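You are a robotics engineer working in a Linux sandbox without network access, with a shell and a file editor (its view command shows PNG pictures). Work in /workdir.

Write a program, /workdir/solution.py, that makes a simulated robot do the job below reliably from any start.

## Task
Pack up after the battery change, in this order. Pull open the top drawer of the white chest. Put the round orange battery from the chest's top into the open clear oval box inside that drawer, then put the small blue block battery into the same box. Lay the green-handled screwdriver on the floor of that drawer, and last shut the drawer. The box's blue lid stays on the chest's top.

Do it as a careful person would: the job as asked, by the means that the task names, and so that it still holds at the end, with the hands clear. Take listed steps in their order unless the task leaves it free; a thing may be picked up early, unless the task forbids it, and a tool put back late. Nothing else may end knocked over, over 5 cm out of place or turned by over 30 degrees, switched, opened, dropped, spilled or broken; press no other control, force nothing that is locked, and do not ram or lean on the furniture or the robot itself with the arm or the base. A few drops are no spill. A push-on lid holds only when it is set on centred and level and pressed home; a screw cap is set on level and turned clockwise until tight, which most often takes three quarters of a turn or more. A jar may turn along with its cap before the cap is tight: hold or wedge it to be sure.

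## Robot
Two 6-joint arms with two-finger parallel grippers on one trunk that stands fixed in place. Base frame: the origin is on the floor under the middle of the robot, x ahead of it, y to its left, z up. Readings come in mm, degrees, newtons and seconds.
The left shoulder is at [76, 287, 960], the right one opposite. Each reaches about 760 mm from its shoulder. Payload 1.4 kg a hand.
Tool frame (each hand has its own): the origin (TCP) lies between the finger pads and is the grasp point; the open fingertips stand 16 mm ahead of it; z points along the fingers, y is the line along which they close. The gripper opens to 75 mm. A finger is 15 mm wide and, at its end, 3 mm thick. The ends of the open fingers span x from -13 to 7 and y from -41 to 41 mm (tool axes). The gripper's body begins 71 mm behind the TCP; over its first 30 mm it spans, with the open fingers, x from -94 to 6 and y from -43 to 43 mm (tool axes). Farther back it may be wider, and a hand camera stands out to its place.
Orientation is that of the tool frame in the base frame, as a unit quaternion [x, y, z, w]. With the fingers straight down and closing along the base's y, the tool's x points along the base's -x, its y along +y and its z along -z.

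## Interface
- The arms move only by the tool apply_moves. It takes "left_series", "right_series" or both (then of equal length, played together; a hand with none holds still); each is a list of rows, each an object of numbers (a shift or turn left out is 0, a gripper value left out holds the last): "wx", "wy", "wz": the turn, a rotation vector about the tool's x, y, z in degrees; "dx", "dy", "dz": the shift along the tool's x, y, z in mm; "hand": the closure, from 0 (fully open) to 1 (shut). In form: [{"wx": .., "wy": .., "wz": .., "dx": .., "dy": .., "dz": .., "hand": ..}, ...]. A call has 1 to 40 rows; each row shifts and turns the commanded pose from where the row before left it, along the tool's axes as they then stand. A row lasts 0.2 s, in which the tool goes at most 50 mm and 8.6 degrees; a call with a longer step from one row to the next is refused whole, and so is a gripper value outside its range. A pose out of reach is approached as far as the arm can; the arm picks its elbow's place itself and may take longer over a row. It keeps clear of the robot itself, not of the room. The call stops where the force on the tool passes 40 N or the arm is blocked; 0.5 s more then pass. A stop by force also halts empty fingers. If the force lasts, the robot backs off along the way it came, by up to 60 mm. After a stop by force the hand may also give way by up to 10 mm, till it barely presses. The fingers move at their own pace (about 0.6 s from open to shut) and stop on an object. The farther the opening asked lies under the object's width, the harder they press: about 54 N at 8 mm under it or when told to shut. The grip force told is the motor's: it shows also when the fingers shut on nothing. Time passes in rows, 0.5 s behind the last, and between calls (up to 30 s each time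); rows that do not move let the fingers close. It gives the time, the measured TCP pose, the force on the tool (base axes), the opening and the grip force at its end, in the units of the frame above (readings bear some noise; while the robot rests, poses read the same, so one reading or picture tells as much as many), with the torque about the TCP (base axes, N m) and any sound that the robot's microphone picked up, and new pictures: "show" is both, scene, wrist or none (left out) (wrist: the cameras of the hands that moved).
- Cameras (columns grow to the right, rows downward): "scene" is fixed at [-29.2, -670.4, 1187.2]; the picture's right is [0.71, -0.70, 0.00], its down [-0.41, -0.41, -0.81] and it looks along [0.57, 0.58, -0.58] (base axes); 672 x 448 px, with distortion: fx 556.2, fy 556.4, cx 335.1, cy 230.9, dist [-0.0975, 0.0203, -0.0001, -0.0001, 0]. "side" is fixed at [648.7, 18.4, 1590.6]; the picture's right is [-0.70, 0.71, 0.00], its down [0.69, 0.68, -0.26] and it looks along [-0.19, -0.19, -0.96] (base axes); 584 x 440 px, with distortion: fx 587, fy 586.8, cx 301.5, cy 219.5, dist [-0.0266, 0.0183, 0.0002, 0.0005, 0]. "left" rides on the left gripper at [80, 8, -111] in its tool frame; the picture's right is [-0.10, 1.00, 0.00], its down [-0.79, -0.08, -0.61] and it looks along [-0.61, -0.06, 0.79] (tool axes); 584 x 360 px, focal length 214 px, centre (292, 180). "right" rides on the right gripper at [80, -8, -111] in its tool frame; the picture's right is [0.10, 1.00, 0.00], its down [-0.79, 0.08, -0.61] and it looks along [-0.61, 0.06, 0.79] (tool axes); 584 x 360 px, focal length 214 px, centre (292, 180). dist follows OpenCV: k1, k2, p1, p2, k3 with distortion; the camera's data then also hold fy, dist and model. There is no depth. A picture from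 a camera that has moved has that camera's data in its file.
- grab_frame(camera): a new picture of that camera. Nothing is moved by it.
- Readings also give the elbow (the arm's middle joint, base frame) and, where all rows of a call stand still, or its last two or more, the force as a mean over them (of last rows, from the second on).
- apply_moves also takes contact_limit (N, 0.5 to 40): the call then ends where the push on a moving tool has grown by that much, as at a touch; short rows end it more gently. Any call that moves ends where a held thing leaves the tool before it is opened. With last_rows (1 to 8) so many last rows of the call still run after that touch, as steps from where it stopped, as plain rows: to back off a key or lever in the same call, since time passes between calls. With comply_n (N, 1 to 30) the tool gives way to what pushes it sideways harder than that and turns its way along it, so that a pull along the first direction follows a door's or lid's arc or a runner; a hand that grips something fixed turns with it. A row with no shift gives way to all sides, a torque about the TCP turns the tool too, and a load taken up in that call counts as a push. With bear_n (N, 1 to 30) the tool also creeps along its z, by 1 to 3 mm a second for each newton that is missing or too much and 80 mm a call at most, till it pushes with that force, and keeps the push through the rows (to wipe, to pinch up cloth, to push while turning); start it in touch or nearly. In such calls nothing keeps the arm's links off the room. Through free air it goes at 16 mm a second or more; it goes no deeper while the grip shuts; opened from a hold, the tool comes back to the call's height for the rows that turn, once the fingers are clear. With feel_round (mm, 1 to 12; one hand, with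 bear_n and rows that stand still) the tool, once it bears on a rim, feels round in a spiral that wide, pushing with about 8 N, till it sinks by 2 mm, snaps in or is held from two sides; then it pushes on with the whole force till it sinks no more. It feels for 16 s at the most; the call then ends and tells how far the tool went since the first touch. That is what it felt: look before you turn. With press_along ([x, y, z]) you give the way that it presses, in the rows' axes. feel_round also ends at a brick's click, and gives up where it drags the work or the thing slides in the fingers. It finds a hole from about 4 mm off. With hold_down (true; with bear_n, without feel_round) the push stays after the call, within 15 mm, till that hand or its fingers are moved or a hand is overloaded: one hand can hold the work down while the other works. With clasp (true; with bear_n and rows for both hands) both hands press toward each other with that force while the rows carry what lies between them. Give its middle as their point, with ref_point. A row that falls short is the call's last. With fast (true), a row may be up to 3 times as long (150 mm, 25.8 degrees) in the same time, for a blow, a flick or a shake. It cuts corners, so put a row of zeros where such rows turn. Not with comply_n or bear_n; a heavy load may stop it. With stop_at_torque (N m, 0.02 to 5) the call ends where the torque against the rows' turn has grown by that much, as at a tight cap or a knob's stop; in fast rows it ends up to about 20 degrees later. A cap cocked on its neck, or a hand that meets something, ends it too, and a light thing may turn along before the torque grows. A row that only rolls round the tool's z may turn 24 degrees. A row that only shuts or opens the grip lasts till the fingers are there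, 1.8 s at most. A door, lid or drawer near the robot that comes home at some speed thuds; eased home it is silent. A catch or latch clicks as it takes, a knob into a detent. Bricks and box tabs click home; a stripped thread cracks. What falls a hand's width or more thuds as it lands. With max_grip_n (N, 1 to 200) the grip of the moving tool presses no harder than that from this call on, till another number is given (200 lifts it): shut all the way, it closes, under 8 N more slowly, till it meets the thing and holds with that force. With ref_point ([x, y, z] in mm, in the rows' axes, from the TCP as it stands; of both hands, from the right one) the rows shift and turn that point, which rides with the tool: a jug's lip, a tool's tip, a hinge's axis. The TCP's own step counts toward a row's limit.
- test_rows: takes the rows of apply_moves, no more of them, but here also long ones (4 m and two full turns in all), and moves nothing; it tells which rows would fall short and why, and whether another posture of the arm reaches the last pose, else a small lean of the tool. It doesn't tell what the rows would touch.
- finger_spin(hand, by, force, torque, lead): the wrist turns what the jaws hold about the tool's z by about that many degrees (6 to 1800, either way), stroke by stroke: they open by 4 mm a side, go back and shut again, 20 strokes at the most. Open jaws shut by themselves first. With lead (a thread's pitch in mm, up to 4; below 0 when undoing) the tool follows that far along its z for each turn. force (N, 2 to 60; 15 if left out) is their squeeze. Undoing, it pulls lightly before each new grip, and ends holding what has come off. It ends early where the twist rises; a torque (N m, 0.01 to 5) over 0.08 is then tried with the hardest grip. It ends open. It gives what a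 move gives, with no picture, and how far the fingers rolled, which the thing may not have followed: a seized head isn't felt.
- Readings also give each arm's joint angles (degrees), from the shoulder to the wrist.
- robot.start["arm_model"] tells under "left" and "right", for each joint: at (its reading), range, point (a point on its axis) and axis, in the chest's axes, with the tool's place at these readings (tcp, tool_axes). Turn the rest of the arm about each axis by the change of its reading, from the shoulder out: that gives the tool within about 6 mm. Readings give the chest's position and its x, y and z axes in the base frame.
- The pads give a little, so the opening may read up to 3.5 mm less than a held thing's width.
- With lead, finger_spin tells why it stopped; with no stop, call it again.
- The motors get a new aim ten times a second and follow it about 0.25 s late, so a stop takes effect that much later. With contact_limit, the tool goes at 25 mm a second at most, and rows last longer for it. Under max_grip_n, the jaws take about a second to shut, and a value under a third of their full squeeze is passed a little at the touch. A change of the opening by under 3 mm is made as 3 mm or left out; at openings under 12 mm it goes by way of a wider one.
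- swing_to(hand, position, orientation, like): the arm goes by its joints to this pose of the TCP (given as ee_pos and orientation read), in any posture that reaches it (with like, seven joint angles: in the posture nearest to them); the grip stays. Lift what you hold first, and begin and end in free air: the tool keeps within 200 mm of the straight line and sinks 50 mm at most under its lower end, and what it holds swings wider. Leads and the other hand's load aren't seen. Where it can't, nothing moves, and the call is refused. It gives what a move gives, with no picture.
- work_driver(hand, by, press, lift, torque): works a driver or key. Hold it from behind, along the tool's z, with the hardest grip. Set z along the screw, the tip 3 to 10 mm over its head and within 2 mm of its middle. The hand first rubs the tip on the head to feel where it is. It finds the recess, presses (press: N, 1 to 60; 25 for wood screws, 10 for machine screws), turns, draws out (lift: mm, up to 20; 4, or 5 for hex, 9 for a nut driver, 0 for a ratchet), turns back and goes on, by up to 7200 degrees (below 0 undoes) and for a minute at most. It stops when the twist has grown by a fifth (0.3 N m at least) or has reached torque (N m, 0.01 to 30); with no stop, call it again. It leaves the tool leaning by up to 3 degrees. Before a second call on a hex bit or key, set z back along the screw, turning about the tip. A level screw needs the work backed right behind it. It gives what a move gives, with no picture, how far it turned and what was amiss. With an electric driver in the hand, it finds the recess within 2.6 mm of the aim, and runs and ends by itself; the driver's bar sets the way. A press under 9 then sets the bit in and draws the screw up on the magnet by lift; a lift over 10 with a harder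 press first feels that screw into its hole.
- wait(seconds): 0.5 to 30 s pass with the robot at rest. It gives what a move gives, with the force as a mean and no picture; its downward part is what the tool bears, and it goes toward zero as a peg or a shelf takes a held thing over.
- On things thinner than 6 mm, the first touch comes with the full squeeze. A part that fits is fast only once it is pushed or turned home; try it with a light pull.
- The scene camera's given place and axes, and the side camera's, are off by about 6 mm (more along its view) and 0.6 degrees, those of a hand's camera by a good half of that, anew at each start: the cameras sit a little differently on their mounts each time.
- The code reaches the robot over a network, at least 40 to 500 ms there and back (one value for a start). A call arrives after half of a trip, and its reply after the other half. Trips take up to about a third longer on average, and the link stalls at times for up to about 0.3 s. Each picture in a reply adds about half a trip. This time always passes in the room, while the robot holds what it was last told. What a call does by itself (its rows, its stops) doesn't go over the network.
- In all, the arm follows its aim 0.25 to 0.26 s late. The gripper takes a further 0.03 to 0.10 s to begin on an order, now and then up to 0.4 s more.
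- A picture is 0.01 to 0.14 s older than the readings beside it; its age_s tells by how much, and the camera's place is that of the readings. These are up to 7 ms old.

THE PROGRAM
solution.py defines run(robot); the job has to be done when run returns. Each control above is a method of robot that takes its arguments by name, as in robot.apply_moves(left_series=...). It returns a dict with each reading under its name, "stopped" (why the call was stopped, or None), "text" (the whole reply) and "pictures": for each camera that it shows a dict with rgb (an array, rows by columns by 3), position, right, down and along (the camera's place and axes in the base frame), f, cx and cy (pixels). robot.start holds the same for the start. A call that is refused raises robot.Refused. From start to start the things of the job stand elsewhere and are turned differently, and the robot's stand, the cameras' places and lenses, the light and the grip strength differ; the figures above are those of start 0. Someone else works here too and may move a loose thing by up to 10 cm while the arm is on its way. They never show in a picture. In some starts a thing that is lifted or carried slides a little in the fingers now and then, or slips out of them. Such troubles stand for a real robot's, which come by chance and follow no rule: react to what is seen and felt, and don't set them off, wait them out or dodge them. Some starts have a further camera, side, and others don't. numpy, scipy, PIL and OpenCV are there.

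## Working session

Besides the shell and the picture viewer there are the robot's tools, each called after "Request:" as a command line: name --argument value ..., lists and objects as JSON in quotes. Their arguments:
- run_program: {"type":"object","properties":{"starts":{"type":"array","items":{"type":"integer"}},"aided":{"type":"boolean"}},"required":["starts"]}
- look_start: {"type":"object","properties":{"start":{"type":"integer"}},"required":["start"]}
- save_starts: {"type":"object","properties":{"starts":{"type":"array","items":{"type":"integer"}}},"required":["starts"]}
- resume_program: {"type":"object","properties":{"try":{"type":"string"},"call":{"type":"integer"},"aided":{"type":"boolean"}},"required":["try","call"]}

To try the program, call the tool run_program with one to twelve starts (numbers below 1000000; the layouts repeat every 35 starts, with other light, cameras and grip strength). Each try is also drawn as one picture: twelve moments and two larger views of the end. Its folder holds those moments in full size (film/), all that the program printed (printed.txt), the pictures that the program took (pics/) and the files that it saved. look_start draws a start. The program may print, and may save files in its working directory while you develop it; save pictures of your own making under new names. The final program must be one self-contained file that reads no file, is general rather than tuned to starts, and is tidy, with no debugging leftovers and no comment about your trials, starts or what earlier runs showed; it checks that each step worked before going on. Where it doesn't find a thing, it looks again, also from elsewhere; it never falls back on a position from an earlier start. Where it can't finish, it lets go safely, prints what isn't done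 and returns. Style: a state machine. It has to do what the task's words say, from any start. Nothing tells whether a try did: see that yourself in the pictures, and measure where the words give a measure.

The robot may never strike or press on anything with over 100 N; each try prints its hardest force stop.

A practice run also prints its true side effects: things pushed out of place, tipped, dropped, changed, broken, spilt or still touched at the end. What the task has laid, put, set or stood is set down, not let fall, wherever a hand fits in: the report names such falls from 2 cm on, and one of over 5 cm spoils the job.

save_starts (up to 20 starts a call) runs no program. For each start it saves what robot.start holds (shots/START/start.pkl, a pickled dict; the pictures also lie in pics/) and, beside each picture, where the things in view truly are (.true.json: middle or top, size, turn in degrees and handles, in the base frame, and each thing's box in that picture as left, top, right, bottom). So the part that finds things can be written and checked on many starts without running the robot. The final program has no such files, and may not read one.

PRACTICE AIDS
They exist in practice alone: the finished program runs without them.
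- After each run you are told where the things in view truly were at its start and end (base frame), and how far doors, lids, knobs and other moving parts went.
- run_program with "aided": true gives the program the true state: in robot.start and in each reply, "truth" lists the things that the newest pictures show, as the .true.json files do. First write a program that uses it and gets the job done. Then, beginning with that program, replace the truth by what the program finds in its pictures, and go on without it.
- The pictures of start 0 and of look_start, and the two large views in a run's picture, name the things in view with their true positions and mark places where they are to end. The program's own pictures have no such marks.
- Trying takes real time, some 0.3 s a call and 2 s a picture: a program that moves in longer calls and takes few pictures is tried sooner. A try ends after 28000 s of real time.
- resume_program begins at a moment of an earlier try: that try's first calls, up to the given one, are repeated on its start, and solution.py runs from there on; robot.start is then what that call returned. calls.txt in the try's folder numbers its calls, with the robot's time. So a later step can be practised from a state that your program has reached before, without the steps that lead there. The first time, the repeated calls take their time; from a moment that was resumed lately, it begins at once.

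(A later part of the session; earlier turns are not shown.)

```bash
cd /workdir && cat src/a_kin.py src/b_world.py src/c_view.py
```

```text
from collections import Counter
from contextlib import suppress
from types import SimpleNamespace

import cv2
import numpy as np
from scipy import ndimage
from scipy.optimize import minimize
from scipy.spatial.distance import cdist
from scipy.spatial.transform import Rotation

# ---------------------------------------------------------------- small geometry

UP = np.array([0.0, 0.0, 1.0])


def turn(axis, degrees):
    """Rotation matrices about a coordinate axis (0, 1, 2) for any array of angles."""
    a = np.radians(np.asarray(degrees, float))
    i, j = (axis + 1) % 3, (axis + 2) % 3
    m = np.zeros(a.shape + (3, 3))
    m[..., axis, axis] = 1
    m[..., i, i] = m[..., j, j] = np.cos(a)
    m[..., j, i] = np.sin(a)
    m[..., i, j] = -np.sin(a)
    return m


def spin(vector):
    """Rotation matrix of a rotation vector in degrees."""
    return Rotation.from_rotvec(vector, degrees=True).as_matrix()


def spin_of(matrix):
    return Rotation.from_matrix(matrix).as_rotvec(degrees=True)


def unit(v):
    v = np.asarray(v, float)
    return v / np.maximum(np.linalg.norm(v, axis=-1, keepdims=True), 1e-9)


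def heading(degrees):
    return turn(2, degrees)[..., 0]


def wrap(degrees, period=360.0):
    return (degrees + period / 2) % period - period / 2


def combos(*values):
    """Every combination of the given values, one array for each."""
    return [g.ravel() for g in np.meshgrid(*[np.asarray(v, float) for v in values], indexing="ij")]


def line(a, b, step):
    a, b = np.asarray(a, float), np.asarray(b, float)
    return np.linspace(a, b, int(np.ceil(np.linalg.norm(b - a) / step)) + 1)


class Frame:
    """A rigid frame: its origin and its axes, given in the frame above it."""

    def __init__(self, origin=(0, 0, 0), R=np.eye(3)):
        self.origin, self.R = np.array(origin, float), np.array(R, float)

    @property
    def yaw(self):
        return float(np.degrees(np.arctan2(self.R[1, 0], self.R[0, 0])))

    def outward(self, points):
        points = np.asarray(points)
        kind = np.result_type(points.dtype, np.float32)
        return points @ self.R.T.astype(kind) + self.origin.astype(kind)

    def inward(self, points):
        points = np.asarray(points)
        kind = np.result_type(points.dtype, np.float32)
        return (points - self.origin.astype(kind)) @ self.R.astype(kind)

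    def carrying(self, other):
        return Frame(self.outward(other.origin), self.R @ other.R)

    def inverse(self):
        return Frame(self.inward(np.zeros(3)), self.R.T)

    def nudged(self, change, pivot):
        """This frame after a shift (mm) and a turn (degrees) about a pivot."""
        R = spin(change[3:6])
        return Frame(pivot + change[:3] + R @ (self.origin - pivot), R @ self.R)


def level(x, y, z, yaw):
    return Frame((x, y, z), turn(2, yaw))


def rigid_motions(points, pivot):
    """How points move for each unit of a shift and a turn about a pivot: (n, 6, 3)."""
    turns = np.radians(np.cross(np.eye(3), (points - pivot)[:, None]))
    return np.concatenate([np.broadcast_to(np.eye(3), turns.shape), turns], 1)


def box_distance(points, low, high):
    low, high = np.asarray(low, np.float32), np.asarray(high, np.float32)
    x, y, z = [np.abs(points[..., k] - (low[k] + high[k]) / 2) - (high[k] - low[k]) / 2 for k in range(3)]
    outside = np.sqrt(np.maximum(x, 0) ** 2 + np.maximum(y, 0) ** 2 + np.maximum(z, 0) ** 2)
    return outside + np.minimum(np.maximum(np.maximum(x, y), z), 0)


def oval_distance(points, length, width):
    """Level distance from the outline of an oval lying along x; below zero inside."""
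    return np.hypot(np.maximum(np.abs(points[..., 0]) - (length - width) / 2, 0), points[..., 1]) - width / 2


def oval_points(length, width, heights, n=24):
    a = np.radians(np.linspace(-90, 90, n))
    half = np.stack([(length - width) / 2 + width / 2 * np.cos(a), width / 2 * np.sin(a)], -1)
    return np.array([(x, y, z) for z in heights for x, y in np.vstack([half, -half])])


# ---------------------------------------------------------------- the arms' kinematics

SIDES = ("left", "right")
JOINTS = [0, 1, 3, 4, 5, 6]                      # the readings that belong to real joints
Q_LOW = np.array([-146.0, -86, 15, -86, 6, -116])
Q_HIGH = np.array([170.0, 117, 172, 86, 174, 116])
UPPER_ARM = 264.0
FOREARM = np.array([-60.0, 0, 245])
WRIST = 74.0
TOOL = np.array([44.0, 0, 166.3])
TIP = 16.0                                       # fingertips ahead of the TCP
FULL_OPEN = 75.0
LINKS = 11                                       # spheres that cover an arm without its hand


def mirror(side):
    return 1.0 if side == "right" else -1.0


def arm_base(side):
    return np.array([60.0, -300 * mirror(side), 960])


def chain(side, q):
    """Points and frames of shoulder, elbow, wrist pitch, wrist yaw and tool."""
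    q, s = np.asarray(q, float), mirror(side)
    yaw = turn(2, s * q[..., 0])
    upper = yaw @ turn(1, q[..., 1])
    fore = upper @ turn(1, q[..., 2])
    wrist = fore @ turn(1, q[..., 3])
    tool = wrist @ turn(0, s * (q[..., 4] - 90)) @ turn(2, s * q[..., 5])
    points = [arm_base(side) + 20 * yaw[..., 0]]
    points.append(points[-1] + UPPER_ARM * upper[..., 2])
    points.append(points[-1] + fore @ FOREARM)
    points.append(points[-1] + WRIST * wrist[..., 2])
    points.append(points[-1] + tool @ TOOL)
    return points, [upper, fore, wrist, tool]


def forward(side, q):
    points, frames = chain(side, q)
    return points[-1], frames[-1]


def inverse(side, p, R):
    """Joint angles for tool poses in the base frame, and the millimetres of reach that each leaves."""
    s, fore = mirror(side), np.linalg.norm(FOREARM)
    w = p - R @ TOOL - arm_base(side)
    yaw = np.degrees(np.arctan2(w[..., 1], w[..., 0]))
    m = turn(2, -yaw) @ R
    pitch = np.arctan2(m[..., 0, 2], m[..., 2, 2]) % (2 * np.pi)
    swing = -np.degrees(np.arcsin(np.clip(m[..., 1, 2], -1, 1)))
    roll = np.degrees(np.arctan2(m[..., 1, 0], m[..., 1, 1]))
    out = np.hypot(w[..., 0], w[..., 1]) - 20 - WRIST * np.sin(pitch)
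    up = w[..., 2] - WRIST * np.cos(pitch)
    c = (out ** 2 + up ** 2 - UPPER_ARM ** 2 - fore ** 2) / (2 * UPPER_ARM * fore)
    bend = np.arccos(np.clip(c, -1, 1))
    shoulder = np.degrees(np.arctan2(out, up) - np.arctan2(fore * np.sin(bend), UPPER_ARM + fore * np.cos(bend)))
    elbow = np.degrees(bend + np.arctan2(-FOREARM[0], FOREARM[2]))
    q = np.stack([s * yaw, shoulder, elbow, np.degrees(pitch) - shoulder - elbow, 90 + s * swing, s * roll], -1)
    return q, UPPER_ARM + fore - np.hypot(out, up)


def sag(q):
    """Degrees by which the links give under their own weight."""
    slopes = np.sin(np.radians(np.cumsum(np.asarray(q)[..., 1:4], -1) - [0, 14, 0]))
    return slopes @ np.array([[0, 0.41, 0, 0, 0, 0], [0, 0.25, 0.31, 0, 0, 0], [0, 0.08, 0.1, 0.66, 0, 0]])


def joint_motions(side, q):
    """The tool's shift and turn for one degree of each joint, as columns."""
    (shoulder, elbow, pitch, yaw, tcp), (upper, _, wrist, tool) = chain(side, q)
    s = mirror(side)
    axes = np.array([s * UP, upper[:, 1], upper[:, 1], upper[:, 1], s * wrist[:, 0], s * tool[:, 2]])
    levers = tcp - np.array([arm_base(side), shoulder, elbow, pitch, yaw, yaw])
    return np.hstack([np.radians(np.cross(axes, levers)), axes]).T


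def hand_spheres(width):
    """The hand's outline as spheres (x, y, z, radius) in the tool frame, fingertips first."""
    out = []
    for z, back, thick in ((15, -7, 3), (8, -12, 4), (0, -19, 5.5), (-8, -27, 7), (-16, -35, 9), (-25, -45, 12),
                           (-34, -58, 16), (-42, -70, 19), (-50, -85, 23), (-58, -95, 26), (-67, -95, 28)):
        for x in line([5], [back], 11)[:, 0]:
            slim = thick * np.interp(x, (back, 5), (0.6 if z > -45 else 0.85, 1))
            for s in (-1, 1):
                out.append((x, s * (width / 2 + slim - 1), z, 1))
                if z > -10 or x == back:
                    out.append((x, s * (width / 2 + 1), z, 1))
    out += [(x, y, z, 8) for x in (-86, -65, -44, -23, -2) for y in (-35, 0, 35) for z in (-79, -90)]
    out += [(-78, 0, -98, 14)] + [(-44, 0, z, 31) for z in (-110, -135)]
    out += [(x, 0, -119, 7) for x in range(0, 80, 15)] + [(87, y, -120, 16) for y in (-8, 8)]
    return np.array(out, np.float32)


def arm_spheres(side, q, width, extra=None):
    """Centres (..., n, 3) and radii of spheres that cover an arm, its hand and what that holds."""
    (shoulder, elbow, pitch, yaw, tcp), (_, fore, wrist, tool) = chain(side, q)
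    links = [(shoulder + t * (elbow - shoulder), r) for t, r in ((0.35, 30), (0.55, 30), (0.78, 30), (1, 52))]
    links += [(elbow + fore @ np.array([-60.0, 0, z]), r) for z, r in ((40, 54), (95, 46), (150, 38), (200, 36))]
    links += [(pitch, 40), (yaw, 36), (yaw - 58 * wrist[..., 0], 38)]
    local = hand_spheres(width) if extra is None else np.vstack([hand_spheres(width), extra])
    hand = tcp[..., None, :] + local[:, :3] @ np.swapaxes(tool, -1, -2)
    centres = np.concatenate([hand, np.stack([c for c, _ in links], -2)], -2)
    return centres.astype(np.float32), np.concatenate([local[:, 3], [r for _, r in links]]).astype(np.float32)


PLATE = ((-92, -442, 788), (172, 442, 842))
COLUMN_RADIUS = 78.0


def body_distance(points):
    """Distance from the robot's plate, column, mast and arm bases."""
    x, y, z = points[..., 0], points[..., 1], points[..., 2]
    column = np.maximum(np.hypot(x, y) - COLUMN_RADIUS, z - 800)
    mast = np.hypot(x + 45, y) - 40
    bases = np.maximum(np.hypot(x - 60, np.abs(y) - 300) - 45, z - 985)
    head = box_distance(points, (-110, -130, 1380), (80, 130, 1700))
    return np.minimum.reduce([box_distance(points, *PLATE), column, mast, bases, head])


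# ---------------------------------------------------------------- the chest and its corner
# Once the chest is found, all places are given in its frame: the origin is on the floor under
# the middle of the fronts, x runs to the right along them, y into the chest, z up.

HALF_WIDTH, DEPTH, TOP = 239.0, 386.6, 603.0
FRONT_LOW, FRONT_HIGH, FRONT_THICK = 402.0, 584.0, 18.0
HANDLE = np.array([2.5, -33, 492])
INNER_HALF, OUTER_HALF, INNER_FRONT, INNER_BACK, WALL_TOP, FLOOR = 186.0, 204.0, 36.0, 362.0, 532.4, 425.0
TRAVEL = 300.0
BOX_LENGTH, BOX_WIDTH, BOX_TOP, BOX_FLOOR = 181.0, 96.0, 523.0, 427.0


def handle_point(offset, opening=0.0):
    """The middle of the bowed bar, so far along it from the handle's centre."""
    offset = np.asarray(offset, float)
    return HANDLE + np.stack([offset, 14 * (offset / 60) ** 2 - opening, 0 * offset], -1)


class World:
    """What is known of the room; all of it comes from the pictures and readings of this run."""

    def __init__(self):
        self.robot = None                        # the robot's base frame
        self.opening = 0.0
        self.doubt = 0.5                         # how far the opening may be off
        self.box = None
        self.things = {}
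        self.clutter = np.zeros((0, 3))          # spots of the drawer's floor where something else lies

    def solids(self, opening=None):
        """The chest and its top drawer as boxes."""
        d = self.opening if opening is None else opening
        boxes = [((-HALF_WIDTH, 0, 0), (HALF_WIDTH, DEPTH, TOP))]
        if d > 1:
            boxes += [((-HALF_WIDTH, -d, FRONT_LOW), (HALF_WIDTH, FRONT_THICK - d, FRONT_HIGH)),
                      ((-OUTER_HALF, -d, FRONT_LOW), (OUTER_HALF, INNER_FRONT - d, WALL_TOP)),
                      ((-OUTER_HALF, -d, FRONT_LOW), (OUTER_HALF, 0, FLOOR)),
                      ((-OUTER_HALF, -d, FRONT_LOW), (-INNER_HALF, 0, WALL_TOP)),
                      ((INNER_HALF, -d, FRONT_LOW), (OUTER_HALF, 0, WALL_TOP))]
        if d > 60:
            boxes[0] = (-HALF_WIDTH, 0, FRONT_HIGH + 1), (HALF_WIDTH, DEPTH, TOP)
            boxes += [((-HALF_WIDTH, 0, 0), (HALF_WIDTH, DEPTH, FLOOR)),
                      ((-HALF_WIDTH, 0, 0), (-INNER_HALF, DEPTH, TOP)),
                      ((INNER_HALF, 0, 0), (HALF_WIDTH, DEPTH, TOP)),
                      ((-HALF_WIDTH, INNER_BACK - d, 0), (HALF_WIDTH, DEPTH, TOP))]
        return boxes

    def move_drawer(self, opening):
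        """Takes the drawer to a new opening, with what lies in it."""
        shift = Frame((0, self.opening - opening, 0))
        self.opening, self.doubt = opening, 4.0
        self.box = self.box and shift.carrying(self.box)
        self.clutter = shift.outward(self.clutter)
        for thing in self.things.values():
            if thing.place is not None and thing.place.origin[2] < FRONT_HIGH:
                thing.place = shift.carrying(thing.place)

    def fixed_distance(self, points, opening=None, handle=True):
        """Distance from the furniture and the walls of its corner."""
        if self.robot is None:
            return points[..., 2] - TOP - 100
        d = self.opening if opening is None else opening
        walls = np.minimum(points[..., 0] + HALF_WIDTH + 8, DEPTH + 8 - points[..., 1])
        near = points[..., 2] < TOP + 70
        result = np.minimum(walls, points[..., 2] - TOP)
        points, gap = points[near], walls[near]
        lower_handles, lock = ((-68, -39, 100), (68, 0, 316)), ((-204, -d, 548), (-180, 62 - d, 574))
        for low, high in self.solids(d) + [lower_handles, lock] + [((-68, -39 - d, 485), (68, -d, 499))] * handle:
            gap = np.minimum(gap, box_distance(points, low, high))
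        result[near] = gap
        return result

    def loose_distance(self, points, skip=()):
        """Distance from the box and the other things on and in the chest."""
        near = points[..., 2] < TOP + 70
        result = points[..., 2] - TOP - 25
        points, gap = points[near], np.full(near.sum(), 99, np.float32)
        if self.box is not None and self.box not in skip:
            wall = np.abs(oval_distance(self.box.inward(points), BOX_LENGTH, BOX_WIDTH) + 1.5) - 1.5
            above = points[..., 2] - BOX_TOP
            gap = np.minimum(gap, np.where(above > 0, np.hypot(np.maximum(wall, 0), above), wall))
        for thing in self.things.values():
            if thing not in skip and thing.place is not None:
                gap = np.minimum(gap, thing.distance(points))
        result[near] = gap
        return result

    def in_box(self, thing):
        spot = self.box.inward(thing.place.origin)
        return oval_distance(spot, BOX_LENGTH, BOX_WIDTH) < -3 and thing.place.origin[2] < BOX_TOP

    def caught(self, points):
        """Which points lie over the chest's top or the open drawer, where what falls is not lost."""
        x, y = np.abs(points[..., 0]), points[..., 1]
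        return np.where(y > 0, x < HALF_WIDTH - 8, (x < INNER_HALF - 8) & (y > INNER_FRONT - self.opening))


# ---------------------------------------------------------------- pictures and edges

STEP, GAP, BAR, DARK = range(4)                  # the kinds of edge that are looked for
NAVY, BLUE, ORANGE, GREEN = range(4)             # the things' colours

< truncated lines 344-371 >
..., self.log[..., 2]
        if kind == NAVY:
            return (blue - 3 * np.abs(red) - 0.15) / 0.8
        if kind == BLUE:
            return np.minimum((-red - 0.1 * blue) / 0.2, blue / 0.42)
        if kind == ORANGE:
            return np.minimum(red / 0.44, (red - blue) / 0.8)
        return np.minimum(-red / 0.8, -blue / 0.34)

    def project(self, points):
        local = self.frame.inward(points)
        flat = local[..., :2] / np.maximum(local[..., 2:], 1e-3)
        r2 = np.minimum((flat ** 2).sum(-1, keepdims=True), 2)
        return flat * (1 + self.bend[0] * r2 + self.bend[1] * r2 ** 2) * self.focal + self.centre

    def rays(self, pixels):
        bent = (np.asarray(pixels, float) - self.centre) / self.focal
        flat = bent
        for _ in range(6):
            r2 = (flat ** 2).sum(-1, keepdims=True)
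            flat = bent / (1 + self.bend[0] * r2 + self.bend[1] * r2 ** 2)
        return np.concatenate([flat, np.ones_like(flat[..., :1])], -1) @ self.frame.R.T

    def on_level(self, pixels, z):
        d = self.rays(pixels)
        return self.frame.origin + d * (z - self.frame.origin[2]) / np.minimum(d[..., 2:], -1e-3)

    def depth(self, points):
        return self.frame.inward(points)[..., 2]

    def sample(self, image, pixels):
        flat = np.clip(pixels, -9, 3000).astype(np.float32).reshape(len(pixels), -1, 2)
        out = cv2.remap(image, flat, None, cv2.INTER_LINEAR, borderMode=cv2.BORDER_REPLICATE)
        return out.reshape(pixels.shape[:-1] + image.shape[2:])

    def usable(self, pixels, border=3):
        h, w = self.hidden.shape
        u, v = np.moveaxis(np.rint(np.clip(pixels, -9, 3000)).astype(int), -1, 0)
        inside = (u >= border) & (u < w - border) & (v >= border) & (v < h - border)
        return inside & (self.hidden[np.clip(v, 0, h - 1), np.clip(u, 0, w - 1)] == 0)

    def shows(self, points, world=None):
        """Which points are in the picture and not behind the robot or the furniture."""
        points = np.asarray(points, float)
        seen = self.usable(self.project(points)) & (self.depth(points) > 25)
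        return seen if world is None else seen & in_sight(self.frame.origin, points, world)

    def hide(self, points, grow):
        """Masks the outline of a convex part."""
        front = points[self.depth(points) > 8]
        if len(front) > 2:
            hull = cv2.convexHull(np.clip(self.project(front), -3000, 3000).astype(np.int32))
            cv2.fillConvexPoly(self.hidden, hull, 1)
            cv2.polylines(self.hidden, [hull], True, 1, 2 * grow + 1)

    def hide_spheres(self, centres, radii):
        for pixel, depth, radius in zip(self.project(centres), self.depth(centres), radii):
            if depth > radius and np.abs(pixel).max() < 2000:
                cv2.circle(self.hidden, tuple(pixel.astype(int)), int(self.focal[0] * radius / depth), 1, -1)


def in_sight(eye, points, world):
    """Whether the furniture leaves the line from an eye to each point free."""
    way = np.where(np.abs(points - eye) < 1e-6, 1e-6, points - eye)
    free = np.ones(way.shape[:-1], bool)
    for low, high in world.solids():
        a, b = (np.add(low, 1.5) - eye) / way, (np.subtract(high, 1.5) - eye) / way
        enter, leave = np.minimum(a, b).max(-1), np.maximum(a, b).min(-1)
        free &= ~((enter < leave) & (enter < 1) & (leave > 0))
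    return free


def find_edges(view, pixels, normals, kinds, reach, widths=None):
    """The best few edges of its kind along each normal: their offsets in pixels and their scores (0 to 1)."""
    kinds = np.broadcast_to(kinds, len(pixels))
    offsets = np.arange(-reach - 6, reach + 6.1, 0.5)
    tangents = normals[:, ::-1] * [1, -1]
    spots = pixels[:, None] + offsets[:, None] * normals[:, None]
    strips = spots[:, :, None] + np.array([-3, -1.5, 0, 1.5, 3])[:, None] * tangents[:, None, None]
    values = view.sample(view.log, strips)
    profile = values.mean(2)

    def slope(signal, sigma):
        return 2 * ndimage.gaussian_filter1d(signal, 2 * sigma, axis=1, order=1)

    def dip(signal, sigma):
        return (2 * sigma) ** 2 * ndimage.gaussian_filter1d(signal, 2 * sigma, axis=1, order=2)

    lengthwise = ndimage.gaussian_filter1d(values[:, :, 3:, 0].mean(2) - values[:, :, :2, 0].mean(2), 2, axis=1) / 4.5
    across = slope(profile, 1.0)
    response = np.sqrt(across[..., 0] ** 2 + 0.4 * (across[..., 1:] ** 2).sum(-1)) - 1.2 * np.abs(lengthwise)
    response /= 0.018
    response[kinds == DARK] = across[kinds == DARK, :, 0] / 0.1
    for k in np.flatnonzero((kinds == GAP) | (kinds == BAR)):
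        sigma = float(np.clip(0.45 * widths[k], 0.8, 3.5))
        light = profile[k:k + 1, :, 0]
        response[k] = (dip(light, sigma) - 0.6 * sigma * np.abs(slope(light, sigma)))[0] / 0.02
    response = np.where(view.usable(spots), np.maximum(response, 0), 0)
    peak = response == ndimage.maximum_filter1d(response, 7, axis=1)
    scores = np.where(peak, response ** 2 / (response ** 2 + 1), 0)
    before, after = np.roll(response, 1, 1), np.roll(response, -1, 1)
    exact = offsets + 0.25 * np.clip((after - before) / np.maximum(2 * response - before - after, 1e-6), -1, 1)
    best = np.argsort(-scores[:, 12:-12], axis=1)[:, :max(3, int(reach // 4))] + 12
    return np.take_along_axis(exact, best, 1), np.take_along_axis(scores, best, 1)


def edge_motion(view, points, tangents, motions):
    """Pixels, normals, and how far each edge point moves along its normal for each motion (n, k, 3)."""
    pixels = view.project(points)
    along = unit(view.project(points + 0.5 * tangents) - pixels)
    normals = along[:, ::-1] * [1, -1]
    moved = (view.project(points[:, None] + 0.02 * motions) - pixels[:, None]) / 0.02
    return pixels, normals, (moved * normals[:, None]).sum(-1)


def settle(change, J, found, scores, prior, mean, blurs):
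    """Weighted fit of a change to the edges nearest to it; gives it with its information and support."""
    for blur in blurs:
        miss = found - (J @ change)[:, None]
        pull = scores * np.exp(-0.5 * (miss / blur) ** 2)
        pull /= pull.sum(1, keepdims=True) + 0.15
        weight = pull.sum(1) / (3 * blur ** 2)
        information = (J.T * weight) @ J
        change = np.linalg.solve(information + prior, J.T @ ((pull * found).sum(1) / (3 * blur ** 2)) + prior @ mean)
    support = (scores * np.exp(-0.5 * ((found - (J @ change)[:, None]) / 1.2) ** 2)).max(1)
    return change, information, support


# ---------------------------------------------------------------- placing a camera by the chest's edges

def chest_lines(opening):
    """The chest's straight edges: (from, to, kind, whether the drawer carries it)."""
    w, d = HALF_WIDTH, opening
    lines = [((-w, y, TOP), (w, y, TOP), STEP, 0) for y in (0, DEPTH)]
    lines += [((x, 0, TOP), (x, DEPTH, TOP), STEP, 0) for x in (-w, w)]
    lines += [((w, DEPTH, 40), (w, DEPTH, TOP), STEP, 0), ((-w, 0, 33), (w, 0, 33), STEP, 0)]
    lines += [((x, 0, 33), (x, 0, TOP if d < 5 else FRONT_LOW), STEP, 0) for x in (-w, w)]
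    for lower in (0, 184, 372):
        bow = handle_point(np.linspace(-58, 58, 5)) - lower * UP
        lines += [(a, b, BAR, lower == 0) for a, b in zip(bow, bow[1:])]
    if d < 5:
        lines += [((-w, 0, z), (w, 0, z), GAP, 0) for z in (FRONT_HIGH + 1, FRONT_LOW - 1)]
    else:
        lines += [((-w, y, z), (w, y, z), STEP, 1) for y, z in ((0, FRONT_HIGH), (FRONT_THICK, FRONT_HIGH), (0, FRONT_LOW))]
        lines += [((x, 0, FRONT_LOW), (x, 0, FRONT_HIGH), STEP, 1) for x in (-w, w)]
        lines += [((-w, 0, FRONT_HIGH + 2), (w, 0, FRONT_HIGH + 2), STEP, 0)]
    if d >= 60:
        lines += [((x, INNER_FRONT, WALL_TOP), (x, d, WALL_TOP), STEP, 1)
                  for x in (-OUTER_HALF, -INNER_HALF, INNER_HALF, OUTER_HALF)]
        lines += [((-INNER_HALF, INNER_FRONT, WALL_TOP), (INNER_HALF, INNER_FRONT, WALL_TOP), STEP, 1)]
    return lines


def chest_outline(world, view):
    """Points on the chest's edges that a view shows: (points, tangents, kinds, on the drawer)."""
    parts = []
    lines = chest_lines(world.opening)
    rows = [line(a, b, 1.5)[2:-2] - [0, moves * world.opening, 0] for a, b, _, moves in lines]
    seen = np.split(view.shows(np.vstack(rows), world), np.cumsum([len(r) for r in rows]))
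    for (a, b, kind, moves), points, shown in zip(lines, rows, seen):
        points = points[shown]
        if len(points) > 3:
            run = np.r_[0, np.cumsum(np.minimum(np.linalg.norm(np.diff(view.project(points), axis=0), axis=1), 9))]
            points = points[np.searchsorted(run, np.arange(min(4, run[-1] / 2), run[-1], 9))]
            parts.append(np.hstack([points, np.tile([*unit(np.subtract(b, a)), kind, moves], (len(points), 1))]))
    parts = np.vstack(parts + [np.zeros((0, 8))])
    return parts[:, :3], parts[:, 3:6], parts[:, 6].astype(int), parts[:, 7]


def register(view, world, pivot, covariance):
    """Fits a camera's place (shift, turn about the pivot) and the drawer's opening to the chest's edges.

    Gives the change of these seven, the information on it, and how well each edge point agrees.
    """
    frame, opening, prior = view.frame, world.opening, np.linalg.inv(covariance)
    none = np.zeros(7)

    def measure(change, reach=None):
        view.frame, world.opening = frame.nudged(change, pivot), max(opening + change[6], 0)
        points, tangents, kinds, moves = chest_outline(world, view)
        if len(points) < 12:
            return None
        motions = -np.concatenate([rigid_motions(points, pivot + change[:3]), moves[:, None, None] * [0, 1.0, 0]], 1)
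        pixels, normals, J = edge_motion(view, points, tangents, motions)
        reach = reach or int(np.clip(2.6 * np.percentile(np.sqrt(((J @ covariance) * J).sum(1)), 80), 8, 56))
        widths = np.where(kinds == BAR, 9, 2) * view.focal[0] / view.depth(points)
        return (J, *find_edges(view, pixels, normals, kinds, reach, widths), reach)

    def merit(fit):
        return (fit[2] - 0.25).sum() - 1.5 * fit[0] @ prior @ fit[0]

    def polish(change):
        for blurs in ((3, 2.5, 2, 1.5), (1.5, 1.2, 1, 0.8, 0.8)):
            near = measure(change, 8)
            if near is None:
                return none, np.zeros((7, 7)), np.zeros(1)
            step, information, support = settle(none, *near[:3], prior, -change, blurs)
            change = change + step
        return change, information, support

    starts, first = [none], measure(none)
    if first is not None:
        J, found, scores, reach = first
        blur, rng = max(2.0, reach / 14), np.random.default_rng(0)
        table = (scores[:, None] * np.exp(-0.5 * ((found[:, None] - np.arange(-reach, reach + 1)[:, None]) / blur) ** 2)).max(-1)
        table[:, [0, -1]] = 0
        draws = rng.normal(size=(6000, 7)) @ np.linalg.cholesky(covariance).T * rng.uniform(0.3, 1.4, (6000, 1))
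        votes = table[np.arange(len(J)), np.clip(np.rint(draws @ J.T).astype(int) + reach, 0, 2 * reach)].sum(1)
        rough = [settle(s, J, found, scores, prior, none, (blur, blur, 2, 2, 1.5)) for s in [none, *draws[np.argsort(-votes)[:12]]]]
        starts = []
        for change, _, _ in sorted(rough, key=merit, reverse=True):
            if len(starts) < 3 and all(np.abs(J @ (change - c)).mean() > 1 for c in starts):
                starts.append(change)
    best = max(map(polish, starts), key=merit)
    view.frame, world.opening = frame, opening
    return best


def edge_pieces(view):
    """Short pieces of the picture's edges, laid onto the level of the chest's top: (x, y, direction, weight)."""
    light = cv2.GaussianBlur(view.log[..., 0], (0, 0), 1.0)
    gx, gy = cv2.Sobel(light, cv2.CV_32F, 1, 0) / 8, cv2.Sobel(light, cv2.CV_32F, 0, 1) / 8
    size = np.hypot(gx, gy)
    even = np.minimum(size, 0.02) / (size + 1e-6)
    xx, xy, yy = [cv2.GaussianBlur(a * b * even ** 2, (0, 0), 3) for a, b in ((gx, gx), (gx, gy), (gy, gy))]
    angle = 0.5 * np.arctan2(2 * xy, xx - yy)
    order = np.hypot(xx - yy, 2 * xy) / (xx + yy + 1e-9)
    v, u = np.nonzero((size > 0.004) & (order > 0.55))
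    pixels, normals = np.stack([u, v], -1).astype(float), np.stack([np.cos(angle[v, u]), np.sin(angle[v, u])], -1)
    sides = [ndimage.map_coordinates(size, (pixels + s * normals).T[::-1], order=1) for s in (-1, 1)]
    keep = (size[v, u] >= np.maximum(*sides)) & view.usable(pixels) & (unit(view.rays(pixels))[:, 2] < -0.25)
    pixels, normals, strength = pixels[keep], normals[keep], size[v, u][keep] / 0.008
    points = view.on_level(pixels, TOP)
    along = view.on_level(pixels + normals[:, ::-1] * [1, -1], TOP) - points
    weight = np.linalg.norm(along, axis=1) * strength ** 2 / (1 + strength ** 2)
    return points[:, 0], points[:, 1], np.degrees(np.arctan2(along[:, 1], along[:, 0])), weight


def chest_guesses(views, count=10):
    """Places of the chest in the base frame whose top fits the edges of these views and bears the blue lid."""
    cell, n = 7.0, 380
    half = np.rint(np.array([HALF_WIDTH, DEPTH / 2]) / cell).astype(int)
    pieces = [edge_pieces(v) for v in views]
    lid = np.vstack([v.on_level(np.argwhere((v.tint(NAVY) > 0.6) & (v.hidden == 0))[:, ::-1], TOP) for v in views])

    def chart(x, y, yaw, weights=None):
        c, s = np.cos(np.radians(yaw)), np.sin(np.radians(yaw))
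        span = [[-n * cell / 2, n * cell / 2]] * 2
        return np.histogram2d(c * x + s * y, c * y - s * x, n, span, weights=weights)[0].astype(np.float32)

    guesses = []
    for yaw in np.arange(0, 180, 1.5):
        votes = np.zeros((n, n), np.float32)
        for axis in (0, 1):
            sides = 0
            for x, y, direction, weight in pieces:
                near = np.abs(wrap(direction - yaw - 90 * axis, 180)) < 6
                marks = np.minimum(chart(x[near], y[near], yaw, weight[near]) / cell, 1)
                sides = sides + ndimage.maximum_filter1d(marks, 3, axis=1 - axis)
            sides = np.sqrt(np.maximum(ndimage.uniform_filter1d(sides, 2 * half[axis] + 1, axis=axis), 0))
            votes += np.roll(sides, half[1 - axis], 1 - axis) + np.roll(sides, -half[1 - axis], 1 - axis)
        if len(lid) > 30:
            votes += 2 * ndimage.uniform_filter(chart(lid[:, 0], lid[:, 1], yaw), 2 * half + 1) * np.prod(2 * half + 1) / len(lid)
        for _ in range(3):
            i, j = np.unravel_index(np.argmax(votes), votes.shape)
            guesses.append((votes[i, j], turn(2, yaw) @ [(i + 0.5 - n / 2) * cell, (j + 0.5 - n / 2) * cell, 0], yaw))
            votes[max(i - 3, 0):i + 4, max(j - 3, 0):j + 4] = 0
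    chosen = []
    for _, middle, yaw in sorted(guesses, key=lambda g: -g[0]):
        if len(chosen) < count and all(np.linalg.norm(middle - m) > 25 or abs(wrap(yaw - a, 180)) > 6 for m, a in chosen):
            chosen.append((middle, yaw))
    places = [level(*(middle - DEPTH / 2 * heading(yaw + flip + 90)), yaw + flip) for middle, yaw in chosen for flip in (0, 180)]
    return [p for p in places if p.inward(np.zeros(3))[1] < DEPTH / 4]
```

```bash
cd /workdir && sed -n 1,35p src/c_view.py; cat src/d_arm.py src/e_eyes.py
```

```text
# ---------------------------------------------------------------- pictures and edges

STEP, GAP, BAR, DARK = range(4)                  # the kinds of edge that are looked for
NAVY, BLUE, ORANGE, GREEN = range(4)             # the things' colours


def camera_frame(picture):
    axes = np.column_stack([picture[k] for k in ("right", "down", "along")])
    return Frame(picture["position"], Rotation.from_matrix(axes).as_matrix())


def white_of(picture):
    """The colour that a camera gives to the room's pale, neutral surfaces."""
    pixels = np.asarray(picture["rgb"], np.float32)[::3, ::3, :3].reshape(-1, 3)
    return np.median(pixels[pixels.sum(1) >= np.percentile(pixels.sum(1), 60)], 0) + 1


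class View:
    """A picture with its camera."""

    def __init__(self, picture, frame, white):
        self.frame = frame
        self.focal = np.array([picture["f"], picture.get("fy", picture["f"])], float)
        self.centre = np.array([picture["cx"], picture["cy"]], float) - 0.5
        self.bend = np.array(picture.get("dist", (0, 0)), float)[:2]
        soft = cv2.GaussianBlur(np.asarray(picture["rgb"], np.float32)[..., :3], (0, 0), 0.6) / white
        r, g, b = np.moveaxis(np.log(soft / np.percentile(soft[::3, ::3, 1], 80) + 0.08), -1, 0)
        self.log = np.dstack([0.3 * r + 0.5 * g + 0.2 * b, r - g, b - g]).astype(np.float32)
        self.hidden = np.zeros(r.shape, np.uint8)

    def tint(self, kind):
        """How strongly each pixel shows one of the things' colours; about 1 on the thing."""
        red, blue = self.log[..., 1], self.log[..., 2]


# ---------------------------------------------------------------- moving an arm

class Trouble(Exception):
    """A step did not work out; the state machine decides what follows."""


class NoWay(Trouble):
    """An arm has not moved, since no free way leads to its goal."""


JOINT_LAG = np.array([0.08, 0.7, 0.2, 0.18, 0.2, 0.15])      # degrees that friction holds a joint back
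JOINT_GIVE = np.array([0.5, 1.0, 2.0, 1.5, 0.8, 0.8])        # and how much farther a free joint may trail its command
JOINT_COST = np.array([1.0, 1.0, 0.7, 0.5, 0.4, 0.25])
TOUCH = 25.0                                                 # newtons at which a careful move ends
FOLDED = np.array([0.0, -45, 100, 72, 90, 0])
FIRST_DOUBT = np.r_[0.2, 0.2, 0.25, 2.5, 2, 2.7, 12, 12, 7, [0.7] * 3, [2.7] * 3, [0.3] * 3]   # joints, base, camera
POSTURE_DOUBT = np.r_[0.1, 0.04, 0.04, 0.1, 0.08, 0.08, 1.1, 1.1, 0.5, [0] * 9]


def joint_line(a, b, step=2.0):
    return np.linspace(a, b, int(np.ceil(np.max(np.abs(b - a) * JOINT_COST) / step)) + 1)


class Arm:
    """One arm: its readings, the angles last commanded, and how it truly stands against its readings.

    Angles are true ones, with the joints' offsets and sag in them, unless they are called the motors'.
    """

    def __init__(self, robot, side, world):
        self.robot, self.side, self.world = robot, side, world
        self.other = None
        self.held, self.hold = None, None        # the thing in the hand and its place in the tool frame
        self.rng = np.random.default_rng(0)
        self.read(robot.start)
        self.aim = self.motors.copy()
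        self.taut = np.zeros(6)                  # which way the command pulls at each joint, from -1 to 1
        self.knocks = 0                          # how often the hand was held up; it then keeps more room
        self.rest = FOLDED
        self.offsets = np.zeros(6)
        self.base = Frame()
        self.mount = self.reading.inverse().carrying(camera_frame(robot.start["pictures"][side]))
        self.covariance = np.diag(FIRST_DOUBT ** 2)
        self.last_seen = self.motors

    def read(self, reply):
        self.reply = reply
        self.reading = Frame(reply[self.side + "_ee_pos"], Rotation.from_quat(reply[self.side + "_orientation"]).as_matrix())
        coarse = np.array(reply[self.side + "_joint angles"], float)[JOINTS]
        J = joint_motions(self.side, coarse)[:3]
        self.motors = coarse + J.T @ np.linalg.solve(J @ J.T + 4 * np.eye(3), self.reading.origin - forward(self.side, coarse)[0])
        self.width = float(reply[self.side + "_grip_width"])

    @property
    def q(self):
        return self.motors + self.offsets + sag(self.motors)

    @property
    def load(self):
        return self.held and self.held.spheres_at(self.hold)

    def to_motors(self, q):
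        return q - self.offsets - sag(q)

    def tool(self, q=None):
        return self.base.carrying(Frame(*forward(self.side, self.q if q is None else q)))

    def solve(self, p, R):
        """Joint angles for tool poses, and about how many mm each leaves to the end of the arm's reach."""
        q, reserve = inverse(self.side, self.base.inward(p), self.base.R.T @ R)
        motors = self.to_motors(q)
        return q, np.minimum(reserve, 3 * np.delete(np.minimum(motors - Q_LOW, Q_HIGH - motors), 2, -1).min(-1))

    def camera_motions(self):
        """The camera's shift and turn about the TCP for each unit of the 18 calibration values, as columns."""
        tool = self.tool()
        joints = np.kron(np.eye(2), self.base.R) @ joint_motions(self.side, self.q)
        base, mount = np.eye(6), np.kron(np.eye(2), tool.R)
        base[:3] = rigid_motions(tool.origin[None], self.base.outward(arm_base(self.side)))[0].T
        mount[:3, 3:] = tool.R @ rigid_motions(np.zeros((1, 3)), self.mount.origin)[0, 3:].T
        return np.hstack([joints, base, mount])

    def doubt(self):
        """How far the TCP may be from where it is believed to be."""
        H = self.camera_motions()[:3, :12]
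        return float(np.sqrt(np.trace(H @ self.covariance[:12, :12] @ H.T)))

    def calibrate(self, change):
        self.offsets = self.offsets + change[:6]
        self.base = self.base.nudged(change[6:12], self.base.outward(arm_base(self.side)))
        self.mount = self.mount.nudged(change[12:], self.mount.origin)

    def clearance(self, q, width, load, other, ground=None, skip=(), **drawer):
        """Free distance from the room and from the robot itself; fingers and load may come down to the ground."""
        centres, radii = arm_spheres(self.side, q, width, load)
        points = self.base.outward(centres)
        room = self.world.loose_distance(points, skip)
        if ground is not None:
            low = radii < 2
            low[len(hand_spheres(width)):-LINKS] = True
            points[:, low, 2] = np.maximum(points[:, low, 2], ground + 30)
        room = np.minimum(room, self.world.fixed_distance(points, **drawer)) - radii
        coarse = np.flatnonzero((radii > 5) | (np.arange(len(radii)) % 7 == 0))
        centres, radii = centres[:, coarse], radii[coarse]
        own = body_distance(centres) - radii
        own[:, -LINKS:2 - LINKS] = 1e3
        others, sizes = arm_spheres(self.other.side, other, self.other.width)
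        keep = (sizes > 10) | (np.arange(len(sizes)) % 12 == 0)
        gaps = cdist(centres.reshape(-1, 3), others[keep]) - sizes[keep] - 20
        own = np.minimum(own, gaps.min(1).reshape(own.shape) - radii)
        folded = np.linalg.norm(centres[:, :-LINKS, None] - centres[:, None, -LINKS:4 - LINKS], axis=-1) - 42
        return room.min(1), np.minimum(own.min(1), (folded.min(2) - radii[:-LINKS]).min(1))

    def route(self, goal, margin, over_chest):
        """Joint angles that lead to the goal through free air, or None."""
        start, load = self.q, self.load
        ends = np.array([start, goal])
        room, own = self.clearance(ends, self.width, load, self.other.q)

        def free(path):
            away = np.abs((path[:, None] - ends) * JOINT_COST).max(-1)
            r, o = self.clearance(path, self.width, load, self.other.q)
            fine = (r >= np.minimum(margin, (room - 2 + away).min(-1))) & (o >= np.minimum(12, (own - 2 + away).min(-1)))
            if over_chest:
                tcp = self.base.outward(forward(self.side, path)[0])
                fine &= (self.world.caught(tcp) | (away.min(1) < 3)) & (tcp[:, 2] < TOP + 110)
            return fine.all()

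        def join(nodes):
            return np.vstack([joint_line(a, b, 1.0) for a, b in zip(nodes, nodes[1:])])

        def nearest(tree, q):
            return int(np.argmin(np.linalg.norm((np.array([node for node, _ in tree]) - q) * JOINT_COST, axis=1)))

        def branch(tree, n):
            return [] if n is None else [tree[n][0]] + branch(tree, tree[n][1])

        def shortened(path):
            for _ in range(60):
                a, b = np.sort(self.rng.integers(len(path), size=2))
                cut = joint_line(path[a], path[b], 1.0)
                if len(cut) < b - a and free(cut):
                    path = np.vstack([path[:a], cut, path[b + 1:]])
            return path

        if free(join(ends)):
            return join(ends)
        drawn_in = np.where([0, 1, 1, 1, 0, 0], FOLDED, ends) - ends
        for share in (0.15, 0.3, 0.5, 0.75, 1.0):
            path = join([start, *(ends + share * drawn_in), goal])
            if free(path):
                return shortened(path)
        low, high = Q_LOW + [8, 8, 14, 8, 8, 8], Q_HIGH - 8
        low[0], high[0] = ends[:, 0].min() - 25, ends[:, 0].max() + 25
        trees = [[(start, None)], [(goal, None)]]
        for k in range(1500):
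            grow, meet = trees[k % 2], trees[1 - k % 2]
            sample = start + self.rng.random() * (goal - start) + self.rng.random() ** 2 * drawn_in[0] * (not over_chest)
            sample = np.clip(sample + self.rng.normal(size=6) * (8 + k / 50) / np.sqrt(JOINT_COST), low, high)
            i = nearest(grow, sample)
            way = sample - grow[i][0]
            sample = grow[i][0] + way * min(1, self.rng.uniform(3, 25) / np.linalg.norm(way * JOINT_COST))
            if not free(joint_line(grow[i][0], sample)):
                continue
            grow.append((sample, i))
            j = nearest(meet, sample)
            if free(joint_line(sample, meet[j][0])):
                halves = branch(grow, len(grow) - 1), branch(meet, j)
                return shortened(join(halves[k % 2][::-1] + halves[1 - k % 2]))
        return None

    def start_anew(self):
        """Sets the command to where the arm is, since rows count from it and a stop leaves it elsewhere."""
        self.aim, self.taut = self.motors.copy(), np.zeros(6)
        p, R = forward(self.side, self.aim)
        with suppress(self.robot.Refused):
            self.read(self.robot.swing_to(hand=self.side, position=p.tolist(), orientation=Rotation.from_matrix(R).as_quat().tolist(),
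                                          like=[float(angle) for angle in self.reply[self.side + "_joint angles"]]))

    def command(self, rows, **options):
        """Plays rows. False if they were cut short."""
        self.read(self.robot.apply_moves(**{self.side + "_series": rows}, **options))
        whole = not self.reply["stopped"] and "out of reach" not in self.reply["text"]
        if not whole:
            self.start_anew()
        self.check_load()
        return whole

    def send(self, aims, step, **options):
        """Leads the command along the motors' angles, at most so many mm a row. True if the arm went all the way."""
        aims = np.clip(aims, Q_LOW - 0.8, Q_HIGH + 0.8)
        dense = np.vstack([joint_line(a, b, 0.15)[1:] for a, b in zip([self.aim, *aims], aims)] + [aims[-1]])
        ps, Rs = forward(self.side, dense)
        angles = np.degrees(np.arccos(np.clip(((Rs[1:] * Rs[:-1]).sum((1, 2)) - 1) / 2, -1, 1)))
        run = np.r_[0, np.cumsum(np.maximum(np.linalg.norm(np.diff(ps, axis=0), axis=1), 5.5 * angles))]
        p, R = forward(self.side, self.aim)
        rows, ends, k = [], [], -1
        while k < len(dense) - 1:
            here = run[max(k, 0)]
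            k = max(k + 1, np.searchsorted(run, here + min(step, 12 + here, 7 + 0.45 * (run[-1] - here)), "right") - 1)
            values = [*(R.T @ (ps[k] - p)), *spin_of(R.T @ Rs[k])]
            rows.append(dict(zip(("dx", "dy", "dz", "wx", "wy", "wz"), map(float, values))))
            ends.append(dense[k])
            p, R = ps[k], Rs[k]
        rows, ends = rows + 4 * [dict(dx=0.0)], ends + 4 * ends[-1:]
        for first in range(0, len(rows), 40):
            self.aim = ends[first:first + 40][-1]
            if not self.command(rows[first:first + 40], **options):
                return False
        return True

    def trailing(self):
        """How far the joints trail their command beyond what friction explains."""
        return np.clip(self.aim - self.motors - self.taut * JOINT_LAG, -JOINT_GIVE, JOINT_GIVE)

    def follow(self, path, step, **options):
        """Moves along joint angles; the command leads each joint by as much as friction holds it back."""
        goals, trailing, aims = self.to_motors(np.array(path, float)), self.trailing(), []
        for before, goal in zip([self.motors, *goals], goals):
            self.taut = np.clip(self.taut + (goal - before) * JOINT_COST / 0.05, -1, 1)
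            aims.append(goal + trailing + self.taut * JOINT_LAG)
        return self.send(aims, step, **options)

    def travel(self, goal, step=38.0, margin=22.0):
        """Goes to joint angles by a way that keeps clear of everything, and with a load over the chest."""
        for _ in range(3):
            ways = (self.route(goal, room, over) for over in [True] * bool(self.held) + [False] for room in (margin, 15.0, 7.0)[:3 - over])
            path = next((way for way in ways if way is not None), None)
            if path is None:
                raise NoWay(f"the {self.side} arm finds no free way")
            if self.follow(path, step):
                return
            reached = np.argmin(np.abs((path - self.q) * JOINT_COST).max(-1))
            self.follow(path[max(reached - 4, 0):reached + 1][::-1], 15)
        raise Trouble(f"the {self.side} arm is held up on its way")

    def slide(self, p, R, step=15.0, **options):
        """Moves the tool in a straight line. True if nothing stopped it."""
        tool = self.tool()
        w = spin_of(tool.R.T @ R)
        t = np.linspace(0, 1, int(max(np.linalg.norm(p - tool.origin) / 3, np.linalg.norm(w))) + 2)[1:, None]
        q, reserve = self.solve(tool.origin + t * (p - tool.origin), tool.R @ spin(t * w))
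        if reserve.min() < -12:
            raise Trouble(f"the {self.side} arm can't reach that far")
        q[:, 2] = np.maximum(q[:, 2], Q_LOW[2] + 4)
        return self.follow(q, step, **options)

    def miss(self, p):
        return float(np.linalg.norm(self.tool().origin - p))

    def ease(self, p, R, step=15.0, allowed=10.0):
        """Moves the tool to a pose, ending at a touch, and takes out what friction leaves between the two."""
        goal = self.solve(p, R)[0]
        goal[2] = max(goal[2], Q_LOW[2] + 4)
        free = self.slide(p, R, step, contact_limit=TOUCH)
        for _ in range(4):
            free = free and 1.5 < self.miss(p) < 12 and self.follow([np.where(np.abs(goal - self.q) * JOINT_COST > 0.06, goal, self.q)], 8)
        if self.miss(p) > allowed:
            self.knocks += 1
            raise Trouble(f"the {self.side} hand is held up")

    def urge(self, shift, **options):
        """Shifts the command on, so that the soft arm pulls or pushes harder. True if nothing stopped it."""
        p, R = forward(self.side, self.aim)
        q, reserve = inverse(self.side, p + line((0, 0, 0), shift, 3)[1:] @ self.base.R, R)
        fine = np.minimum.accumulate((reserve > 0.5) & (q > Q_LOW - 0.8).all(1) & (q < Q_HIGH + 0.8).all(1))
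        return fine.any() and self.send(q[fine], 10, **options) and fine.all()

    def relax(self):
        """Brings the command back to where the arm is, so that it no longer pulls or pushes."""
        self.taut = np.zeros(6)
        self.send([self.motors], 15)

    def grip(self, *widths):
        self.command([{"hand": float(np.clip(1 - width / FULL_OPEN, 0, 1))} for width in widths])

    def check_load(self):
        """Notices when the fingers have shut on nothing, which means that the held thing is gone."""
        if self.held and self.width < 6:
            lost, self.held = self.held, None
            raise Trouble(f"the {lost.name} slipped out of the {self.side} hand")

    def park(self):
        """Folds the arm and turns it out of the way."""
        q = np.tile(FOLDED, (13, 1))
        q[:, 0] = np.linspace(-60, 60, 13)
        room, own = self.clearance(q, self.width, self.load, self.other.q)
        self.rest = q[np.argmax(np.minimum(room, 70) + np.minimum(own, 30) - 0.3 * np.abs(q[:, 0]))]
        if np.abs(self.rest - self.q).max() > 12:
            self.travel(self.rest, margin=35.0)


# ---------------------------------------------------------------- taking pictures

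FINGER_OUTSIDE = np.array([(6, 3.2, 14), (6, 3.9, 8), (6, 5, 2), (6, 6.1, -4), (6, 7.2, -10), (6, 9.2, -16), (6, 11.8, -22),
                           (6, 14.3, -28), (6, 16.8, -34), (6, 19.4, -40), (6, 21.9, -46)])
FINGER_INSIDE = np.array([(-4.9, 0, 13), (-9.8, 0, 8), (-15.1, 0, 2), (-19.4, 0, -4), (-23.1, 0, -10), (-26.7, 0, -16),
                          (-30.4, 0, -22), (-33.8, 0, -28)])


def finger_points(points, width, sign):
    return (points + [0, width / 2, 0]) * [1, sign, 1]


def hand_parts(width):
    """The hand as convex parts in the tool frame, as its own camera sees it."""
    tip = np.vstack([FINGER_OUTSIDE[:5], FINGER_INSIDE[:5], [(6, 0, 16), (6, 3, 16), (6, 0, -10)]])
    root = np.vstack([FINGER_OUTSIDE[4:], FINGER_INSIDE[4:], [(6, 0, -10), (6, 0, -60), (6, 27, -60), (-62, 0, -68), (-62, 27, -68)]])
    parts = [finger_points(part, width, sign) for part in (tip, root) for sign in (-1, 1)]
    return parts + [np.stack(combos(*sides), -1) for sides in (((7, -62), (-44, 44), (-61, -100)), ((-12, -75), (-32, 32), (-90, -150)))]


class Eyes:
    """The cameras. Every picture is placed by the chest's edges, which also keeps the arms calibrated."""

    def __init__(self, robot, world, arms):
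        self.robot, self.world, self.arms = robot, world, arms
        pictures = robot.start["pictures"]
        self.white = {name: white_of(picture) for name, picture in pictures.items()}
        self.fixed = {name: camera_frame(picture) for name, picture in pictures.items() if name not in arms}
        self.covariance = {name: np.diag(np.r_[[10] * 3, [0.9] * 3] ** 2) for name in self.fixed}
        for side, arm in arms.items():
            self.find_mount(arm, pictures[side])

    def find_mount(self, arm, picture):
        """Finds how a hand's camera sits from the outline of the fingers in its picture."""
        view, given = View(picture, arm.mount, self.white[arm.side]), arm.mount
        edges = [finger_points(edge, arm.width, sign)[::sign * way] for sign in (-1, 1)
                 for edge, way in ((FINGER_OUTSIDE, 1), (FINGER_INSIDE, -1))]
        points, tangents = np.vstack(edges), np.vstack([unit(np.gradient(e, axis=0)) for e in edges])
        prior, change = np.linalg.inv(arm.covariance[12:, 12:]), np.zeros(6)
        for reach, blurs in ((16, (8, 5, 3, 2)), (8, (3, 2, 1.5, 1))):
            view.frame = given.nudged(change, given.origin)
            pixels, normals, J = edge_motion(view, points, tangents, -rigid_motions(points, view.frame.origin))
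            step, information, support = settle(np.zeros(6), J, *find_edges(view, pixels, normals, DARK, reach), prior, -change, blurs)
            change = change + step
        if support.mean() > 0.45:
            arm.mount = given.nudged(change, given.origin)
            arm.covariance[12:, 12:] = np.linalg.inv(information + prior)

    def view(self, name, picture=None):
        """A picture, new unless one is given, at the place where its camera is believed to be; the robot is masked."""
        if picture is None:
            picture = self.robot.grab_frame(camera=name)["pictures"][name]
        own = self.arms.get(name)
        view = View(picture, own.tool().carrying(own.mount) if own else self.fixed[name], self.white[name])
        base, (low, high) = self.world.robot or Frame(), PLATE
        for y in np.arange(low[1], high[1], 52):
            view.hide(base.outward(np.stack(combos((low[0], high[0]), (y, y + 52), (low[2], high[2])), -1)), 3)
        for z in range(0, 800, 100):
            view.hide(base.outward(oval_points(2 * COLUMN_RADIUS, 2 * COLUMN_RADIUS, (z, z + 100), 7)), 3)
        for arm in self.arms.values():
            if arm is own:
                for part in hand_parts(arm.width):
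                    view.hide(arm.tool().outward(part), 3)
            else:
                centres, radii = arm_spheres(arm.side, arm.q, arm.width, arm.load)
                view.hide_spheres(arm.base.outward(centres), radii + 9)
        return view

    def find_chest(self, views):
        """Finds the chest in views given in the base frame, and goes over to its frame. True if it is there."""
        given, world, best = [view.frame for view in views.values()], World(), None
        spread = np.diag(np.r_[[12] * 3, [1.2] * 3, 0.5] ** 2)
        for guess in chest_guesses(list(views.values())):
            merit, count, bases = 0.0, 0, []
            for view, frame in zip(views.values(), given):
                view.frame = guess.inverse().carrying(frame)
                change, _, support = register(view, world, np.array([0, DEPTH / 2, TOP]), spread)
                merit, count = merit + (support - 0.35).sum(), count + len(support)
                bases += [guess.inverse().nudged(change, np.array([0, DEPTH / 2, TOP])).inverse()] * int(support.sum())
                view.frame = frame
            if bases and (best is None or merit > best[0]):
                best = merit, count, bases
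        if best is None or best[0] < max(12, 0.12 * best[1]):
            return False
        x, y, _ = np.mean([place.origin for place in best[2]], 0)
        along = np.mean([place.R[:, 0] for place in best[2]], 0)
        self.world.robot = level(x, y, 0, np.degrees(np.arctan2(along[1], along[0]))).inverse()
        self.fixed = {name: self.world.robot.carrying(frame) for name, frame in self.fixed.items()}
        for arm in self.arms.values():
            arm.base = self.world.robot
        return True

    def look(self, name, picture=None):
        """A picture placed by the chest's edges; its `sure` tells whether they bore the place out."""
        view, world, arm = self.view(name, picture), self.world, self.arms.get(name)
        if arm:
            moved = min(np.abs((arm.motors - arm.last_seen) * JOINT_COST).max() / 20, 2)
            arm.covariance, arm.last_seen = arm.covariance + np.diag(moved * POSTURE_DOUBT ** 2), arm.motors
            H, pivot, wide = arm.camera_motions(), arm.tool().origin, np.diag(FIRST_DOUBT ** 2)
        else:
            H, pivot, wide = np.eye(6), view.frame.origin, np.diag(np.r_[[10] * 3, [0.9] * 3] ** 2)
        known = arm.covariance if arm else self.covariance[name]
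        wide[12:, 12:] = known[12:, 12:]
        best = None
        for covariance, extra in ((known, 0.0), (known + wide, 0.12)):
            spread = np.diag(np.r_[[0.8] * 3, [0.12] * 3, world.doubt] ** 2)
            spread[:6, :6] += H @ covariance @ H.T
            scope = 2 * spread + np.diag(np.r_[4, 4, 2, [0] * 4] ** 2)
            change, information, support = register(view, world, pivot, scope)
            if best is None or support.mean() - extra > best[0]:
                best = support.mean() - extra, covariance, spread, (information + np.linalg.inv(scope)) @ change, information, support
            if support.mean() > 0.55:
                break
        _, covariance, spread, evidence, information, support = best
        view.support = support.mean()
        view.sure = support.mean() > 0.42 and support.sum() > 15
        if view.sure:
            prior = np.linalg.inv(spread)
            after = np.linalg.inv(information / 2 + prior)
            change = after @ evidence / 2
            gain = covariance @ H.T @ prior[:6, :6]
            covariance = covariance - gain @ (spread - after)[:6, :6] @ gain.T
            view.frame = view.frame.nudged(change, pivot)
            world.opening, world.doubt = max(world.opening + change[6], 0), max(np.sqrt(after[6, 6]), 0.5)
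            if arm:
                arm.covariance = covariance
                arm.calibrate(gain @ change[:6])
            else:
                self.covariance[name], self.fixed[name] = covariance, self.fixed[name].nudged(gain @ change[:6], pivot)
        return view
```

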